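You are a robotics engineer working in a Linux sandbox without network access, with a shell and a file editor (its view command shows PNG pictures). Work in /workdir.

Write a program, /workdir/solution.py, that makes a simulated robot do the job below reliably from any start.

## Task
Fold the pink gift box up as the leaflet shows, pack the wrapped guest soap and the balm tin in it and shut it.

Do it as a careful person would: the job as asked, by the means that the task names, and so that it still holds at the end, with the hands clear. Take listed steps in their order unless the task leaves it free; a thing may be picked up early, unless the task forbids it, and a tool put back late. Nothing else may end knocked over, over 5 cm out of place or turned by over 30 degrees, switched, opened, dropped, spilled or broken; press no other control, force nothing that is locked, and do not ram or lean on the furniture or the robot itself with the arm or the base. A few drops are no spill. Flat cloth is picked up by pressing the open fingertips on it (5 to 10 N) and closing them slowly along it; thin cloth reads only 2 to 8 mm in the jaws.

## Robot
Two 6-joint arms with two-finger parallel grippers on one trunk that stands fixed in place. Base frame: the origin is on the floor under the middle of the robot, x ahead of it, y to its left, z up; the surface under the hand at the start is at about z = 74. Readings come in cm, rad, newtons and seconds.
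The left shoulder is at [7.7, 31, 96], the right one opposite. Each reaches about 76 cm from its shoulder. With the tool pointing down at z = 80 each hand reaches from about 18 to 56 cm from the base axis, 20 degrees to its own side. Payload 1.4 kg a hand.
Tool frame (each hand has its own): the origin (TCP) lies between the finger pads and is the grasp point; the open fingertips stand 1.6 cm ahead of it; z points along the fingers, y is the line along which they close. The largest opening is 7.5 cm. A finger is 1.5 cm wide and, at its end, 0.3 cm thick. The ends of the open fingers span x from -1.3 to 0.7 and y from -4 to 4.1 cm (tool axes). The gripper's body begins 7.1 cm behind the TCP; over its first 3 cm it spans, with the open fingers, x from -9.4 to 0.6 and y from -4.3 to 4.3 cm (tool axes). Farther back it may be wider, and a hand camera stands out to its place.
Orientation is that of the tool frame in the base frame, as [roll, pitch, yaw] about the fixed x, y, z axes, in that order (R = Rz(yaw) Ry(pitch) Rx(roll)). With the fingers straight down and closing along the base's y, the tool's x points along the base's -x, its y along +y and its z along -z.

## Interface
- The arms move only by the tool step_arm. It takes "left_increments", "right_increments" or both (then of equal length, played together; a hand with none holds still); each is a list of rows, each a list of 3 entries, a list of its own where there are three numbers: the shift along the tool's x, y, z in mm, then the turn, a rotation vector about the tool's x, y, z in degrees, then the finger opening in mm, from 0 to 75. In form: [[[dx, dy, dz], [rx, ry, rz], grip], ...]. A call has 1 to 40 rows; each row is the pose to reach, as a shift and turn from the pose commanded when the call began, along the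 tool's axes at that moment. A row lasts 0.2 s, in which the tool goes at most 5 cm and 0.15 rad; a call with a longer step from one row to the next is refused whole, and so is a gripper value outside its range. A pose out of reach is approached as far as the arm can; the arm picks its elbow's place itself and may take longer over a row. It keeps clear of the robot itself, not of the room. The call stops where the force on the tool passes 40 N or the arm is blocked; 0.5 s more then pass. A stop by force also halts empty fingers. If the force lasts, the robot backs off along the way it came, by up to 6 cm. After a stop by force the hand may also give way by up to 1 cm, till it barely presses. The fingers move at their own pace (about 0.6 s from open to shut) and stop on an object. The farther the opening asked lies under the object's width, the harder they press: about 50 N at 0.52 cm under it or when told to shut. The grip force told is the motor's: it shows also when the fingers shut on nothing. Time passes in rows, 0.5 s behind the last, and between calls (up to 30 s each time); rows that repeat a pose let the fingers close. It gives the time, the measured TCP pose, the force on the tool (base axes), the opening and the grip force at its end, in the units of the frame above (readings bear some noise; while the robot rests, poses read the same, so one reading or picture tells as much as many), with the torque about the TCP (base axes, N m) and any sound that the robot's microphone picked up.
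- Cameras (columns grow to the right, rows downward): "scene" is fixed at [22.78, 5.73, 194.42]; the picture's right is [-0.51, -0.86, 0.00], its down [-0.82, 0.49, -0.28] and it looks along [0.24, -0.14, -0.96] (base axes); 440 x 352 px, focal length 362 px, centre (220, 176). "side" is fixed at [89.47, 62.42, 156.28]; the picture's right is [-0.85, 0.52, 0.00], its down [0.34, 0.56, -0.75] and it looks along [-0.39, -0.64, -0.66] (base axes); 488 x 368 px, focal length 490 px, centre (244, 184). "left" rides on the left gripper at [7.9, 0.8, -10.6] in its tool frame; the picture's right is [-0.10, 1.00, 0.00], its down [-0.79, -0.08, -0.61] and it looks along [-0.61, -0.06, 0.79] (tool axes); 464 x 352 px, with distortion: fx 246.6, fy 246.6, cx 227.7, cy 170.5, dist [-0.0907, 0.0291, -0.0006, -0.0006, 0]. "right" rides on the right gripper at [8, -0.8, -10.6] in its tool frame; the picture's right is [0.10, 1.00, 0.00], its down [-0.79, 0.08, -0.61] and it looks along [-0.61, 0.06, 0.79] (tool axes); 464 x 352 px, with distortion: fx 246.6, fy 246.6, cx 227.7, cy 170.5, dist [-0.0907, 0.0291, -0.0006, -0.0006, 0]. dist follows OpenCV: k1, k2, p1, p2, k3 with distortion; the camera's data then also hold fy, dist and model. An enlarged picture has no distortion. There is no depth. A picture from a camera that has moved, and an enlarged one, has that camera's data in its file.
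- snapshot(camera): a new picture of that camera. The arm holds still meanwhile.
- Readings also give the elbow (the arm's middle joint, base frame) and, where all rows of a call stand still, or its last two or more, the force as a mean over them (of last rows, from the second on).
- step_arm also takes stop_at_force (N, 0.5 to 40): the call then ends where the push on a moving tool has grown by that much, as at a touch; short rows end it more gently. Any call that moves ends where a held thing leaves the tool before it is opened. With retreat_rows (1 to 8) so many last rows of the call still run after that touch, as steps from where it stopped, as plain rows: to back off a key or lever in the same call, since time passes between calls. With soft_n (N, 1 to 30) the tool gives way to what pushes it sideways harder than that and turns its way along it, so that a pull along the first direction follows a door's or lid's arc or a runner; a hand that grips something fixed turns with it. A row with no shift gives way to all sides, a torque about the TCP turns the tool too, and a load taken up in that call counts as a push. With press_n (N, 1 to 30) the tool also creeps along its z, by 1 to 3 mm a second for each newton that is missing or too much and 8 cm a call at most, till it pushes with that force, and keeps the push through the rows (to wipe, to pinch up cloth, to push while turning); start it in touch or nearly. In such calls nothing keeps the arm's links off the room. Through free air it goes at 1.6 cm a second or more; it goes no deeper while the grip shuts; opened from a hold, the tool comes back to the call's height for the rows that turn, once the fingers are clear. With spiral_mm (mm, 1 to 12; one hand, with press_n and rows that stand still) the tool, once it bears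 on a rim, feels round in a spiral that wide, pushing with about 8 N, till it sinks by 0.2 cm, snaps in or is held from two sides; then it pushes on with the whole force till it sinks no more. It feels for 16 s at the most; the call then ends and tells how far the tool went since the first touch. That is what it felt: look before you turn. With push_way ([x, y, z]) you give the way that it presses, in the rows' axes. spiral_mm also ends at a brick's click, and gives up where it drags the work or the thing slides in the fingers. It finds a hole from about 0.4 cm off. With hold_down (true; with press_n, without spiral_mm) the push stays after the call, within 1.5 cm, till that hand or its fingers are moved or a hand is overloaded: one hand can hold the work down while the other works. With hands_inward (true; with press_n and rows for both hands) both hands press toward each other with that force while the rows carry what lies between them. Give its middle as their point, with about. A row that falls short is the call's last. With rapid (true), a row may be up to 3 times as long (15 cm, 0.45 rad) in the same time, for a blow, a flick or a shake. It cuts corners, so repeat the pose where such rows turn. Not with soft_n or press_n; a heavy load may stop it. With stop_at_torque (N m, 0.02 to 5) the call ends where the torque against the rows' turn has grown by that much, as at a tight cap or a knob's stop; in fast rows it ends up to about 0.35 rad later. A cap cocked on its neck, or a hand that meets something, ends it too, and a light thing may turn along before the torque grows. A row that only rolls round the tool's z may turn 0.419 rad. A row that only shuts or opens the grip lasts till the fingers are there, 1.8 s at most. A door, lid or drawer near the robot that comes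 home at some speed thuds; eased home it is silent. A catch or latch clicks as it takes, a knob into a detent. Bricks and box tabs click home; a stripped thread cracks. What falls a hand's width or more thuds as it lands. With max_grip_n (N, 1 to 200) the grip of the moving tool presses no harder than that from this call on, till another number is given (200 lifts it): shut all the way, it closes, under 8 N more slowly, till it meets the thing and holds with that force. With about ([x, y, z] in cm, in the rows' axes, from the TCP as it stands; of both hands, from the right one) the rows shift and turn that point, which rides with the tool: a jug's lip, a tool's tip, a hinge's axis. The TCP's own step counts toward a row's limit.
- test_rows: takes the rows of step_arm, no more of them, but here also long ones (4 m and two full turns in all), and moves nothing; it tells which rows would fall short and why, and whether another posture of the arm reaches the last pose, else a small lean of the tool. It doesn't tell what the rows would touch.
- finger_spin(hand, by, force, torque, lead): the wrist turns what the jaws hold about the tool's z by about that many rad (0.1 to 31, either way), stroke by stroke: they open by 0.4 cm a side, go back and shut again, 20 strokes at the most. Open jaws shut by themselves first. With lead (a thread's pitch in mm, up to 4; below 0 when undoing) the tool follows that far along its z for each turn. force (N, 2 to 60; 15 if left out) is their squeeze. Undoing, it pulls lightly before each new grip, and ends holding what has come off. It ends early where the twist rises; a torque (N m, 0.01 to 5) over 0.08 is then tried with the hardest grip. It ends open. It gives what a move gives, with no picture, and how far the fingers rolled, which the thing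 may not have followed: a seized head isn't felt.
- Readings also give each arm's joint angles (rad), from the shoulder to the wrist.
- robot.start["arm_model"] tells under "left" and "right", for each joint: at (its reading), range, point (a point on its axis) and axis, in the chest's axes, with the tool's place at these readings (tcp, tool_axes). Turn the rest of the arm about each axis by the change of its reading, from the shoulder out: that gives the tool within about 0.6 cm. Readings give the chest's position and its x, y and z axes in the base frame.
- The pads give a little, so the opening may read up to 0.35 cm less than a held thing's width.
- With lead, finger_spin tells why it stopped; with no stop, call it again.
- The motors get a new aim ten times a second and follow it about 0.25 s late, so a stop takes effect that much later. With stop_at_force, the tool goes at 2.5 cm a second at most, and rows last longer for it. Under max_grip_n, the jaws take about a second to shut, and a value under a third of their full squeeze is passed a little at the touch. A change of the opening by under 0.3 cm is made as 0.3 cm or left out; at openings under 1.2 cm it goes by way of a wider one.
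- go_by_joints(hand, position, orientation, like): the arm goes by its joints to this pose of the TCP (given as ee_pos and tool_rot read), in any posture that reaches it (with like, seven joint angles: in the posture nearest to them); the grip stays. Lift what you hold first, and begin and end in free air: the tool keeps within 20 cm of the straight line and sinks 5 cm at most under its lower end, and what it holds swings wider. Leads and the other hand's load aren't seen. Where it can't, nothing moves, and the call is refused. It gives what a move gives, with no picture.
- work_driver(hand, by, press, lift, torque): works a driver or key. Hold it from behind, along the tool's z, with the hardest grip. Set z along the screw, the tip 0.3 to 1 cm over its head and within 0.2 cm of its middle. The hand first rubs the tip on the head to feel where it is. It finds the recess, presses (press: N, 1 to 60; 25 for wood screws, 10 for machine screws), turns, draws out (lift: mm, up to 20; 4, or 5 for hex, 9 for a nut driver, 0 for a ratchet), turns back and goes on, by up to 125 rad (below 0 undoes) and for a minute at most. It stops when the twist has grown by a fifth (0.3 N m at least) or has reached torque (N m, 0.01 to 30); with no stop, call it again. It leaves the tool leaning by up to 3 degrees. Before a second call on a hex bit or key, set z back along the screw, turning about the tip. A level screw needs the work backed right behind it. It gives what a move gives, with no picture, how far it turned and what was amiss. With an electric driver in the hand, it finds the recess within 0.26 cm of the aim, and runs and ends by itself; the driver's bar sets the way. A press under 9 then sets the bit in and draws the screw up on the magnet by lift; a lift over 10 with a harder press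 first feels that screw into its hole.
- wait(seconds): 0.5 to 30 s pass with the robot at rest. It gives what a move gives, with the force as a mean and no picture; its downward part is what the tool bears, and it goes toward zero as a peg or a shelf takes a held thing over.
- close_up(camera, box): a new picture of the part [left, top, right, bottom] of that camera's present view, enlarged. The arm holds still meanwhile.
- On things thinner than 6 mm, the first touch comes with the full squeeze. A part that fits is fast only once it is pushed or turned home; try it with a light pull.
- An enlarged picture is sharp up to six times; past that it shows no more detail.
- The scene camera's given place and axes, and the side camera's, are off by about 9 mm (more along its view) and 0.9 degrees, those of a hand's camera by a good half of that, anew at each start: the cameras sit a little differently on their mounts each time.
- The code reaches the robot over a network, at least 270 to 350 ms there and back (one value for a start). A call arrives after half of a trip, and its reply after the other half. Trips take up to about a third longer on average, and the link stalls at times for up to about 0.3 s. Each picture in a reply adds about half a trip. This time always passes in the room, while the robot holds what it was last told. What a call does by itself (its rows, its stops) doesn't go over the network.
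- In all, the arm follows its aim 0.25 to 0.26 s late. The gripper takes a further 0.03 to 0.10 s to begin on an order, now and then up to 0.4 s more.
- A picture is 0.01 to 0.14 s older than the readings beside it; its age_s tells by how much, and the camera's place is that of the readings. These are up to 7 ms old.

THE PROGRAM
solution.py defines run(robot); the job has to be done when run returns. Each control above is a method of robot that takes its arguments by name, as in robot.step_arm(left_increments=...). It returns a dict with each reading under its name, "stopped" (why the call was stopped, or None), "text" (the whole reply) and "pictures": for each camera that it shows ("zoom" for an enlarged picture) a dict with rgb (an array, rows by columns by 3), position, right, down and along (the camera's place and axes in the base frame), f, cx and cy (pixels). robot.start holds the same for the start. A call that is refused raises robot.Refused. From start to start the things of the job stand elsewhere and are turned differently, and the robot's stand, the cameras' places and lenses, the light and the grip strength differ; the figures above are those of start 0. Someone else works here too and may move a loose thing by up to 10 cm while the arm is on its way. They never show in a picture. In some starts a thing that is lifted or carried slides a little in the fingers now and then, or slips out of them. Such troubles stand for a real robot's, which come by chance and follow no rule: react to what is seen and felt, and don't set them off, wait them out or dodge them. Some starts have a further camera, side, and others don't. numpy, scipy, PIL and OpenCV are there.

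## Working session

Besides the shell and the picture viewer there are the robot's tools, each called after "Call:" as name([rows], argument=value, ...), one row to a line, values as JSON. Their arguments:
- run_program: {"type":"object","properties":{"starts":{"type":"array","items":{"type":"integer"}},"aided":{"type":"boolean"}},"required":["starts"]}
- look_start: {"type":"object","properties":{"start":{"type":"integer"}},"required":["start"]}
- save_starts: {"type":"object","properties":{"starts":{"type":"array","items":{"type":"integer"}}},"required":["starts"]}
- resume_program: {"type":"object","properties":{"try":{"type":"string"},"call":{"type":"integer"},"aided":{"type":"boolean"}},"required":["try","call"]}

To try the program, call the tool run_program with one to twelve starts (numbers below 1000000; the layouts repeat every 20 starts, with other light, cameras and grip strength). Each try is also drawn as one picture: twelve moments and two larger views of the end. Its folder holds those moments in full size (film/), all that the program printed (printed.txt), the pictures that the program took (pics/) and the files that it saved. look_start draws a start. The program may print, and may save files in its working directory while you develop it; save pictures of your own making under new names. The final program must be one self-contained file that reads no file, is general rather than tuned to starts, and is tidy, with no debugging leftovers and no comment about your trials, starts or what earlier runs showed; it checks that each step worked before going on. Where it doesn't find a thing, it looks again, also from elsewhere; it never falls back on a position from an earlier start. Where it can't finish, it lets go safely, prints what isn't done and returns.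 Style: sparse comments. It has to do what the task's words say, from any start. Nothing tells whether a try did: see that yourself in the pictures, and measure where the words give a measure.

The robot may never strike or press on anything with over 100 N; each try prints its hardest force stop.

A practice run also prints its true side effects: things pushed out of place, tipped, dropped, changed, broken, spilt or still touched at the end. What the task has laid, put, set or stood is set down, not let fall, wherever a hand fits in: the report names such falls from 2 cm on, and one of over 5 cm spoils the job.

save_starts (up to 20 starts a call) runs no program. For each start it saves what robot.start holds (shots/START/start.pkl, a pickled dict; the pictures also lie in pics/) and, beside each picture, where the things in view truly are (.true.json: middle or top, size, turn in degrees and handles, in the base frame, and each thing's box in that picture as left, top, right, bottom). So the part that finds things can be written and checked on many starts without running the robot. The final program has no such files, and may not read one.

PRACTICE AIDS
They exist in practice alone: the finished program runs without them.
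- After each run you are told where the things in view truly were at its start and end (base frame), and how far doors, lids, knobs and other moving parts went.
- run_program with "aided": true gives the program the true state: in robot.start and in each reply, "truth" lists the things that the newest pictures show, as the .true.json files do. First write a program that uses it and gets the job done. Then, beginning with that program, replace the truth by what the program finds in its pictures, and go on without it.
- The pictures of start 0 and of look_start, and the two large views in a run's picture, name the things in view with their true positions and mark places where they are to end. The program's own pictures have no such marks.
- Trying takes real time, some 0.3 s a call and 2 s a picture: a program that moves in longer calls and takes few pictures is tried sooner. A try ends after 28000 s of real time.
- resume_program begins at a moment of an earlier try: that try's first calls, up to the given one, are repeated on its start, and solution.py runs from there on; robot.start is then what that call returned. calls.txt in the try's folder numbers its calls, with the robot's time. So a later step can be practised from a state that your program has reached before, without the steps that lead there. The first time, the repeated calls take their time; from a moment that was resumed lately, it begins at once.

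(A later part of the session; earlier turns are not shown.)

View /workdir/v/a.png

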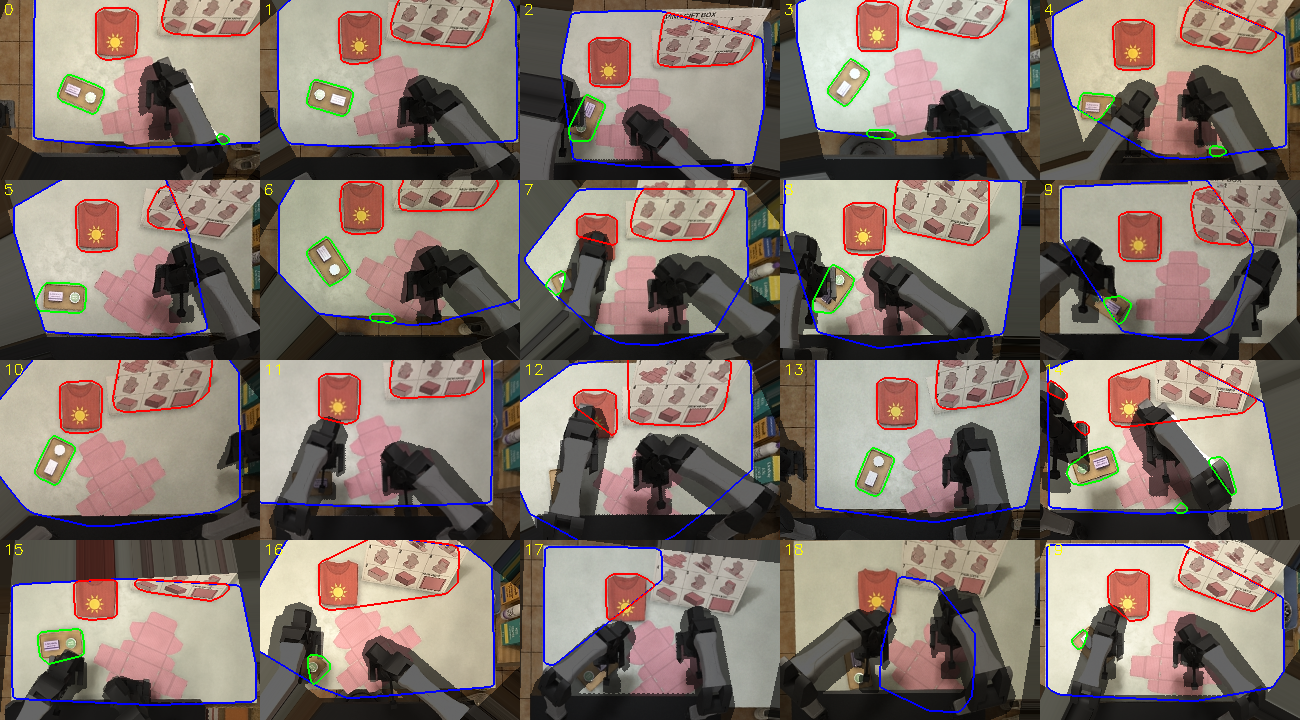

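```bash
cd /workdir && wc -l src/*.py dev.py && ls ex | tail -5
```

```text
   88 src/10_geom.py
   91 src/20_box.py
  257 src/30_vision.py
  191 src/40_arm.py
  241 src/50_rig.py
  160 src/55_plan.py
  263 src/60_moves.py
  207 src/70_job.py
   89 dev.py
 1587 total
e5.py
e6.py
e7.py
e8.py
e9.py
```

```bash
cd /workdir && cat src/10_geom.py src/20_box.py
```

```text
import cv2
import numpy as np
from numpy.linalg import inv, norm
from scipy.optimize import least_squares
from scipy.spatial import cKDTree
from scipy.spatial.transform import Rotation

TABLE = 74.0
DOWN = np.diag([-1.0, 1, -1])


class Trouble(Exception):
    """A step could not be done."""


# ---------------------------------------------------------------- geometry

def rmat(w):
    return Rotation.from_rotvec(w).as_matrix()


def rvec(R):
    return Rotation.from_matrix(R).as_rotvec()


def rx(a):
    return rmat(np.radians([a, 0, 0]))


def ry(a):
    return rmat(np.radians([0, a, 0]))


def rz(a):
    return rmat(np.radians([0, 0, a]))


def sin(a):
    return np.sin(np.radians(a))


def cos(a):
    return np.cos(np.radians(a))


def wrap(a):
    return (a + 180) % 360 - 180


def pose(R=np.eye(3), p=(0, 0, 0)):
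    T = np.eye(4)
    T[:3, :3], T[:3, 3] = R, p
    return T


def shift(x=0, y=0, z=0):
    return pose(p=(x, y, z))


def nudge(x):
    return pose(rmat(x[3:6]), x[:3])


def twist(T):
    return np.r_[T[:3, 3], rvec(T[:3, :3])]


def about(point, R):
    return pose(R, point - R @ point)


def apply(T, points):
    return np.asarray(points) @ T[:3, :3].T + T[:3, 3]


def spread(poses, points):
    return points @ np.swapaxes(poses[..., :3, :3], -1, -2) + poses[..., None, :3, 3]


def blend(A, B, t):
    R = A[:3, :3] @ rmat(t * rvec(A[:3, :3].T @ B[:3, :3]))
    return pose(R, (1 - t) * A[:3, 3] + t * B[:3, 3])


def cuboid(xs, ys, zs):
    return np.array([(x, y, z) for x in xs for y in ys for z in zs], float)


# ---------------------------------------------------------------- the box
# Box axes: u toward the lid, v to the left, z up. A state holds the floor's
# x, y and yaw and, under each panel's name, the fold of its crease in degrees.

CARD = 0.3
SIDES = {1: 'L', -1: 'R'}


def make_panels():
    """Each panel's parent, a point on its crease, the crease's axis and its outline in the flat blank."""
    def flip(points, su, sv):
        return [(su * u, sv * v) for u, v in points]

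    ear = [(5.95, 8.5), (5.95, 13.25), (6.4, 13.65), (10.7, 13.65), (12.15, 11.1), (12.25, 8.5)]
    wing = [(12.6, 7.7), (12.85, 8.8), (13.5, 10.1), (14.5, 11.4), (15.8, 12.55), (17.3, 13.55),
            (20.5, 13.55), (22.5, 7.7)]
    outer = [(-5.78, 8.82), (5.78, 8.82), (5.78, 15.63), (-5.78, 15.63)]
    top = [(-5.35, 15.63), (5.35, 15.63), (5.35, 16.32), (-5.35, 16.32)]
    inner = [(-5.35, 16.32), (5.35, 16.32), (5.1, 23.0), (-5.1, 23.0)]
    corner = [(27.4 + 2 * sin(a), 5.3 + 2 * cos(a)) for a in (0, 30, 60, 90)]
    notch = [(-12.45 + 1.05 * sin(a), 1.05 * cos(a)) for a in (0, 45, 90, 135, 180)]
    panels = {
        'floor': (None, (0, 0), (1, 0), [(-5.65, -8.82), (5.65, -8.82), (5.65, 8.82), (-5.65, 8.82)]),
        'front': ('floor', (-5.65, 0), (0, 1), [(-5.65, -8.5), (-5.65, 8.5), (-12.45, 8.5), *notch, (-12.45, -8.5)]),
        'back': ('floor', (5.65, 0), (0, -1), [(5.65, -8.5), (5.65, 8.5), (12.45, 8.5), (12.45, -8.5)]),
        'lid': ('back', (12.45, 0), (0, -1), [(12.45, -7.75), (12.45, 7.75), (23.3, 7.75), (23.3, -7.75)]),
        'tuck': ('lid', (23.3, 0), (0, -1), [(23.3, -7.3), (23.3, 7.3), *corner, *flip(corner, 1, -1)[::-1]])}
    for k, side in SIDES.items():
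        panels['front ear' + side] = ('front', (0, 8.5 * k), (k, 0), flip(ear, -1, k))
        panels['back ear' + side] = ('back', (0, 8.5 * k), (k, 0), flip(ear, 1, k))
        panels['wing' + side] = ('lid', (0, 7.7 * k), (k, 0), flip(wing, 1, k))
        panels['outer' + side] = ('floor', (0, 8.82 * k), (k, 0), flip(outer, 1, k))
        panels['top' + side] = ('outer' + side, (0, 15.63 * k), (k, 0), flip(top, 1, k))
        panels['inner' + side] = ('top' + side, (0, 16.32 * k), (k, 0), flip(inner, 1, k))
    return panels


PANELS = make_panels()
NAMES = list(PANELS)
OUTLINES = [np.c_[p[3], np.zeros(len(p[3]))] for p in PANELS.values()]


def box_axes(state):
    return pose(rz(state['yaw']), (state['x'], state['y'], TABLE))


def panel_frames(state):
    """For each panel, the map from the flat blank to the base frame."""
    frames = {None: box_axes(state) @ shift(z=CARD / 2)}
    for name, (parent, pivot, axis, _) in PANELS.items():
        R = rmat(np.array([*axis, 0.0]) * np.radians(state.get(name, 0)))
        frames[name] = frames[parent] @ about(np.array([*pivot, 0.0]), R)
    return np.array([frames[name] for name in NAMES])


def panel_corners(state):
    return [apply(T, outline) for T, outline in zip(panel_frames(state), OUTLINES)]


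def make_rim(spacing=0.5):
    """Points along all outlines and slots: their panels, places and outward normals."""
    rows = []
    for i, outline in enumerate(OUTLINES):
        poly = outline[:, :2]
        after = np.roll(poly, -1, 0)
        turn = np.sign(np.sum(poly[:, 0] * after[:, 1] - poly[:, 1] * after[:, 0]))
        for a, b in zip(poly, after):
            t = (b - a) / norm(b - a)
            n = max(1, int(norm(b - a) / spacing))
            rows += [[i, *(a + (k + 0.5) / n * (b - a)), turn * t[1], -turn * t[0]] for k in range(n)]
    for u in (-2.93, 2.93):
        for v in (-8.17, 8.17):
            for du in (-0.7, -0.35, 0, 0.35, 0.7):
                rows += [[0, u + du, v + 0.23, 0, -1], [0, u + du, v - 0.23, 0, 1]]
            rows += [[0, u + 1.17, v, -1, 0], [0, u - 1.17, v, 1, 0]]
    rows = np.array(rows)
    return rows[:, 0].astype(int), rows[:, 1:3], rows[:, 3:5]


def half_planes(outline):
    hull = cv2.convexHull(np.float32(outline[:, :2]))[:, 0].astype(float)
    t = np.roll(hull, -1, 0) - hull
    n = np.c_[t[:, 1], -t[:, 0]] / norm(t, axis=1)[:, None]
    n *= np.sign(np.sum(n * (hull - hull.mean(0)), 1))[:, None]
    return n, np.sum(n * hull, 1)


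RIM_PANEL, RIM_UV, RIM_OUT = make_rim()
BOUNDS = [half_planes(outline) for outline in OUTLINES]
```

```bash
cd /workdir && cat src/30_vision.py
```

```text
# ---------------------------------------------------------------- pictures

def sample(image, px):
    px = np.float32(px)
    return cv2.remap(image, px[..., 0], px[..., 1], cv2.INTER_LINEAR, borderMode=cv2.BORDER_REPLICATE)


def camera_pose(picture):
    R = np.array([picture['right'], picture['down'], picture['along']]).T
    return pose(Rotation.from_matrix(R).as_matrix(), picture['position'])


class View:
    """A picture with its camera's pose T, its pinkness and the parts that the robot hides."""

    def __init__(self, picture, T):
        self.rgb, self.T = picture['rgb'], T
        self.h, self.w = self.rgb.shape[:2]
        self.f, self.dist = picture['f'], picture.get('dist')
        self.centre = np.array([picture['cx'], picture['cy']]) - 0.5
        R, G, B = cv2.split(cv2.GaussianBlur(self.rgb.astype(np.float32), (0, 0), 0.8) + 8)
        gate = np.clip((np.log(B / G) + 0.3) / 0.15, 0, 1) * np.clip((0.95 - np.log(R / G)) / 0.2, 0, 1)
        self.pink = np.maximum(R + B - 2 * G, 0) * gate
        self.card = (np.log(R / G) > 0.2) & (gate > 0.5) & (R > B) & (self.pink > 15)
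        self.hidden = np.zeros((self.h, self.w), np.uint8)

    def depth(self, points):
        return (points - self.T[:3, 3]) @ self.T[:3, 2]

    def project(self, points, T=None):
        T = self.T if T is None else T
        Q = (points - T[:3, 3]) @ T[:3, :3]
        x, y = (Q[..., i] / np.maximum(Q[..., 2], 0.5) for i in (0, 1))
        if self.dist is not None:
            k1, k2, p1, p2 = self.dist[:4]
            r2 = np.minimum(x * x + y * y, 2.5)
            k = 1 + k1 * r2 + k2 * r2 * r2
            x, y = (x * k + 2 * p1 * x * y + p2 * (r2 + 2 * x * x),
                    y * k + 2 * p2 * x * y + p1 * (r2 + 2 * y * y))
        return np.stack([x, y], -1) * self.f + self.centre

    def shows(self, points, border=3):
        px = self.project(points)
        ok = (self.depth(points) > 3) & (px > border).all(-1) & (px < np.array([self.w, self.h]) - border - 1).all(-1)
        ok[ok] = self.hidden[px[ok][:, 1].astype(int), px[ok][:, 0].astype(int)] == 0
        return ok

    def on_plane(self, px, z):
        xy = (np.asarray(px, float).reshape(-1, 2) - self.centre) / self.f
        if self.dist is not None:
            xy = cv2.undistortPoints(xy[:, None], np.eye(3), np.array(self.dist))[:, 0]
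        rays = np.c_[xy, np.ones(len(xy))] @ self.T[:3, :3].T
        return self.T[:3, 3] + rays * ((z - self.T[2, 3]) / rays[:, 2])[:, None]

    def hide(self, hulls, grow=4):
        for points in hulls:
            points = points[self.depth(points) > 1.5]
            if len(points) > 2:
                hull = cv2.convexHull(np.clip(self.project(points), -5000, 5000).astype(np.int32))
                cv2.fillConvexPoly(self.hidden, hull, 1)
                cv2.polylines(self.hidden, [hull], True, 1, 2 * grow)


class TableMap:
    """A grid over the table; rows run along x and columns along y."""

    def __init__(self, cell, z=TABLE):
        self.cell, self.origin = cell, np.array([-15.0, -85.0])
        X, Y = np.meshgrid(np.arange(-15, 100, cell), np.arange(-85, 70, cell), indexing='ij')
        self.points = np.stack([X, Y, np.full_like(X, z)], -1)

    def pixels(self, points):
        return ((np.asarray(points)[..., :2] - self.origin) / self.cell)[..., ::-1]

    def draw(self, view, image):
        return sample(image, view.project(self.points))


def find_blank(view, near=None):
    """The place of the flat blank that fits the card seen best, and how much of it shows as card."""
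    grid = TableMap(0.6, TABLE + CARD)
    seen = view.shows(grid.points)
    evidence = (grid.draw(view, np.float32(view.card)) * 2 - 1) * seen
    allowed = np.ones_like(seen) if near is None else norm(grid.points[..., :2] - (near['x'], near['y']), axis=-1) < 8
    best = (-np.inf, None)
    for yaw in np.arange(-180, 180, 3) if near is None else near['yaw'] + np.arange(-10, 11, 2):
        shape = np.zeros((105, 105), np.float32)
        for corners in panel_corners({'x': 0, 'y': 0, 'yaw': yaw}):
            cv2.fillPoly(shape, [np.int32(np.round(corners[:, 1::-1] / grid.cell + 52))], 1)
        score = np.where(allowed, cv2.filter2D(evidence, -1, shape, borderType=cv2.BORDER_CONSTANT), -np.inf)
        at = np.unravel_index(np.argmax(score), score.shape)
        if score[at] / shape.sum() > best[0]:
            best = (score[at] / shape.sum(), {'x': grid.points[at][0], 'y': grid.points[at][1], 'yaw': float(yaw)})
    return best[1], best[0]


def ray_hits(frames, eye, points):
    """The part of the way from the eye to each point at which each panel is met."""
    hits = np.full((len(frames), len(points)), np.inf)
    for i, (T, (normals, limits)) in enumerate(zip(frames, BOUNDS)):
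        e, d = (eye - T[:3, 3]) @ T[:3, :3], (points - eye) @ T[:3, :3]
        t = (np.sign(e[2]) * CARD / 2 - e[2]) / np.where(abs(d[:, 2]) < 1e-9, 1e-9, d[:, 2])
        inside = ((e[:2] + t[:, None] * d[:, :2]) @ normals.T < limits + 0.03).all(1) & (t > 0)
        hits[i, inside] = t[inside]
    return hits


def place_points(frames, panel, local):
    return np.einsum('nij,nj->ni', frames[panel, :3, :3], local) + frames[panel, :3, 3]


class Rim:
    """The card's edges that a view should show, matched to the edges found up to reach pixels off."""

    def __init__(self, view, state, reach):
        self.view = view
        frames, eye = panel_frames(state), view.T[:3, 3]
        facing = np.sign(np.einsum('ij,ij->i', eye - frames[:, :3, 3], frames[:, :3, 2]))
        local = np.c_[RIM_UV, facing[RIM_PANEL] * CARD / 2]
        P = place_points(frames, RIM_PANEL, local)
        out = np.einsum('nij,nj->ni', frames[RIM_PANEL, :3, :2], RIM_OUT)
        px = view.project(P)
        along = view.project(P + 0.05 * np.cross(frames[RIM_PANEL, :3, 2], out)) - px
        normal = np.c_[along[:, 1], -along[:, 0]] / (norm(along, axis=1)[:, None] + 1e-9)
        breadth = np.sum(normal * (view.project(P + 0.05 * out) - px), 1) * 20
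        normal *= np.sign(breadth)[:, None]
        ok = view.shows(P) & (abs(breadth) * view.depth(P) > 0.15 * view.f)
        distance = norm(P - eye, axis=1)
        hits = ray_hits(frames, eye, P - 0.1 * out)
        hits[RIM_PANEL, np.arange(len(P))] = np.inf
        ok &= (hits.min(0) - 1) * distance > -0.25
        hits = ray_hits(frames, eye, P + 0.4 * out)
        hits[0, (RIM_PANEL == 0) & (abs(RIM_UV) < (5, 8.5)).all(1)] = np.inf
        ok &= (hits.min(0) - 1) * distance > 0.8
        self.panel, self.local, self.px, self.normal = RIM_PANEL[ok], local[ok], px[ok], normal[ok]
        self.seen, self.weight = self.px, np.zeros(0)
        if ok.any():
            self.match(reach)

    def match(self, reach):
        steps = np.arange(-reach - 2, reach + 3)
        px = self.px[:, None] + steps[None, :, None] * self.normal[:, None]
        m, hidden = sample(self.view.pink, px), sample(self.view.hidden, px) > 0
        drop = m[:, 1:-3] - m[:, 3:-1] + 0.5 * (m[:, :-4] - m[:, 4:])
        drop /= 1.5 * np.maximum(m[:, :-4], m[:, 1:-3]) + 20
        drop[hidden[:, 4:] | hidden[:, :-4]] = 0
        steps = steps[2:-2]
        k = np.clip(np.argmax(drop * (1 - 0.4 * (steps / reach) ** 2), 1), 1, len(steps) - 2)
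        a, b, c = (drop[np.arange(len(k)), k + j] for j in (-1, 0, 1))
        offset = steps[k] + np.clip(0.5 * (a - c) / np.minimum(a - 2 * b + c, -1e-6), -1, 1)
        self.seen = self.px + offset[:, None] * self.normal
        self.weight = np.clip((b - 0.1) / 0.25, 0, 1)

    def error(self, frames, T=None):
        px = self.view.project(place_points(frames, self.panel, self.local), T)
        return np.sum((px - self.seen) * self.normal, 1)


def robust_fit(error, weight, x, sigma, scale, rounds=2):
    """Fits x, held toward zero by sigma; returns x and its information matrix."""
    for _ in range(rounds):
        e = error(x)
        J = np.stack([(error(x + 1e-3 * s * d) - e) / (1e-3 * s) for s, d in zip(sigma, np.eye(len(x)))], 1)
        step = np.zeros(len(x))
        for _ in range(4):
            w = weight / (1 + ((e + J @ step) / scale) ** 2) ** 2 / (2 * scale) ** 2
            H = J.T @ (J * w[:, None]) + np.diag(sigma ** -2.0)
            step = -np.linalg.solve(H, J.T @ (w * e) + x / sigma ** 2)
        x = x + step
    return x, H


def locate_camera(view, state):
    """Moves the view's camera till the box fits; returns the pose's information matrix, or None."""
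    start, frames, x = view.T, panel_frames(state), np.zeros(6)
    for reach in (24, 14, 8, 4, 3):
        rim = Rim(view, state, reach)
        if len(rim.weight) < 80:
            return None
        x, H = robust_fit(lambda x: rim.error(frames, start @ nudge(x)), rim.weight, x,
                          np.repeat([1.5, 0.05], 3), reach / 3)
        view.T = start @ nudge(x)
    return H if np.mean((rim.weight > 0.3) & (abs(rim.error(frames)) < 2)) > 0.65 else None


def fingertip_ray(picture):
    """Where the one dark finger in an enlarged picture ends, on the camera's unit plane."""
    f, level = picture['f'], cv2.GaussianBlur(picture['rgb'].max(2), (0, 0), 1.0)
    quarter = len(level) // 4
    dark = level < 0.6 * np.percentile(level[-quarter:], 5) + 0.4 * np.median(level[:quarter])
    n, labels, stats, _ = cv2.connectedComponentsWithStats(
        cv2.morphologyEx(np.uint8(dark), cv2.MORPH_OPEN, np.ones((5, 5))))
    if n < 2:
        return None
    rows, cols = np.nonzero(labels == 1 + np.argmax(stats[1:, 4]))
    end = rows < rows.min() + 0.01 * f
    return np.array([cols[end].mean() + 0.5 - picture['cx'], rows[end].mean() - 0.006 * f + 0.5 - picture['cy']]) / f





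def disc(radius):
    return cv2.getStructuringElement(cv2.MORPH_ELLIPSE, (2 * radius + 1, 2 * radius + 1))


def filled_hull(mask):
    return cv2.fillConvexPoly(np.zeros(mask.shape, np.uint8), cv2.convexHull(cv2.findNonZero(np.uint8(mask))), 1)


def blobs(mask, least):
    n, labels, stats, _ = cv2.connectedComponentsWithStats(np.uint8(mask))
    return [labels == i for i in np.argsort(-stats[:, 4]) if i and stats[i, 4] >= least]


def shades(rgb):
    """Brightness, redness and blueness, as logarithms."""
    R, G, B = cv2.split(np.log(np.float32(rgb) + 8))
    return np.stack([G, R - G, B - G], -1)


class Table:
    """The table top and what stands on it besides the box. The tray is low; anything else may be tall."""

    def __init__(self, view, blank):
        self.grid = grid = TableMap(0.5)
        seen, colour = view.shows(grid.points), shades(grid.draw(view, cv2.GaussianBlur(view.rgb, (0, 0), 0.7)))
        card = np.zeros(seen.shape, np.uint8)
        for corners in panel_corners(blank):
            cv2.fillPoly(card, [np.int32(np.round(grid.pixels(corners)))], 1)
        card, ring = (cv2.dilate(card, disc(radius)) > 0 for radius in (3, 24))
        ring &= seen & ~card
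        self.white = np.median(colour[ring & (colour[..., 0] >= np.median(colour[ring, 0]))], 0)
        light, red, blue = np.moveaxis(colour - self.white, -1, 0)
        rough = cv2.morphologyEx(light, cv2.MORPH_GRADIENT, disc(1))
        bare = seen & (light > -1) & (abs(red) < 0.06 - 0.06 * light) & (abs(blue) < 0.08 - 0.2 * light) & (rough < 0.15)
        bare = cv2.morphologyEx(np.uint8(bare | card), cv2.MORPH_OPEN, disc(4)) > 0
        bare = blobs(bare, 1)[0]
        top = filled_hull(bare)
        low, tall = np.zeros_like(top), np.zeros_like(top)
        things = cv2.morphologyEx(np.uint8(seen & ~bare) & top, cv2.MORPH_OPEN, disc(3))
        for blob in blobs(things, 80):
            wooden = np.mean((red[blob] > 0.1) & (red[blob] < 0.45) & (blue[blob] < -0.2))
            (low if wooden > 0.25 or grid.points[blob][:, 0].mean() < blank['x'] + 15 else tall)[filled_hull(blob) > 0] = 1
        self.maps = [grid.cell * (cv2.distanceTransform(1 - mask, cv2.DIST_L2, 5) - cv2.distanceTransform(mask, cv2.DIST_L2, 5))
                     for mask in (top, low, tall)]

    def outside(self, which, points):
        """How far points lie outside the table top (0), the low things (1) or the tall ones (2)."""
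        col, row = np.moveaxis(np.int32(self.grid.pixels(points) + 0.5), -1, 0)
        field = self.maps[which]
        return field[row.clip(0, field.shape[0] - 1), col.clip(0, field.shape[1] - 1)]

    def gap(self, points):
        height = points[..., 2] - TABLE
        low = np.hypot(np.maximum(self.outside(1, points), 0), np.maximum(height - 2.4, 0))
        return np.minimum(low, 0.93 * self.outside(2, points) + 0.37 * height)
```

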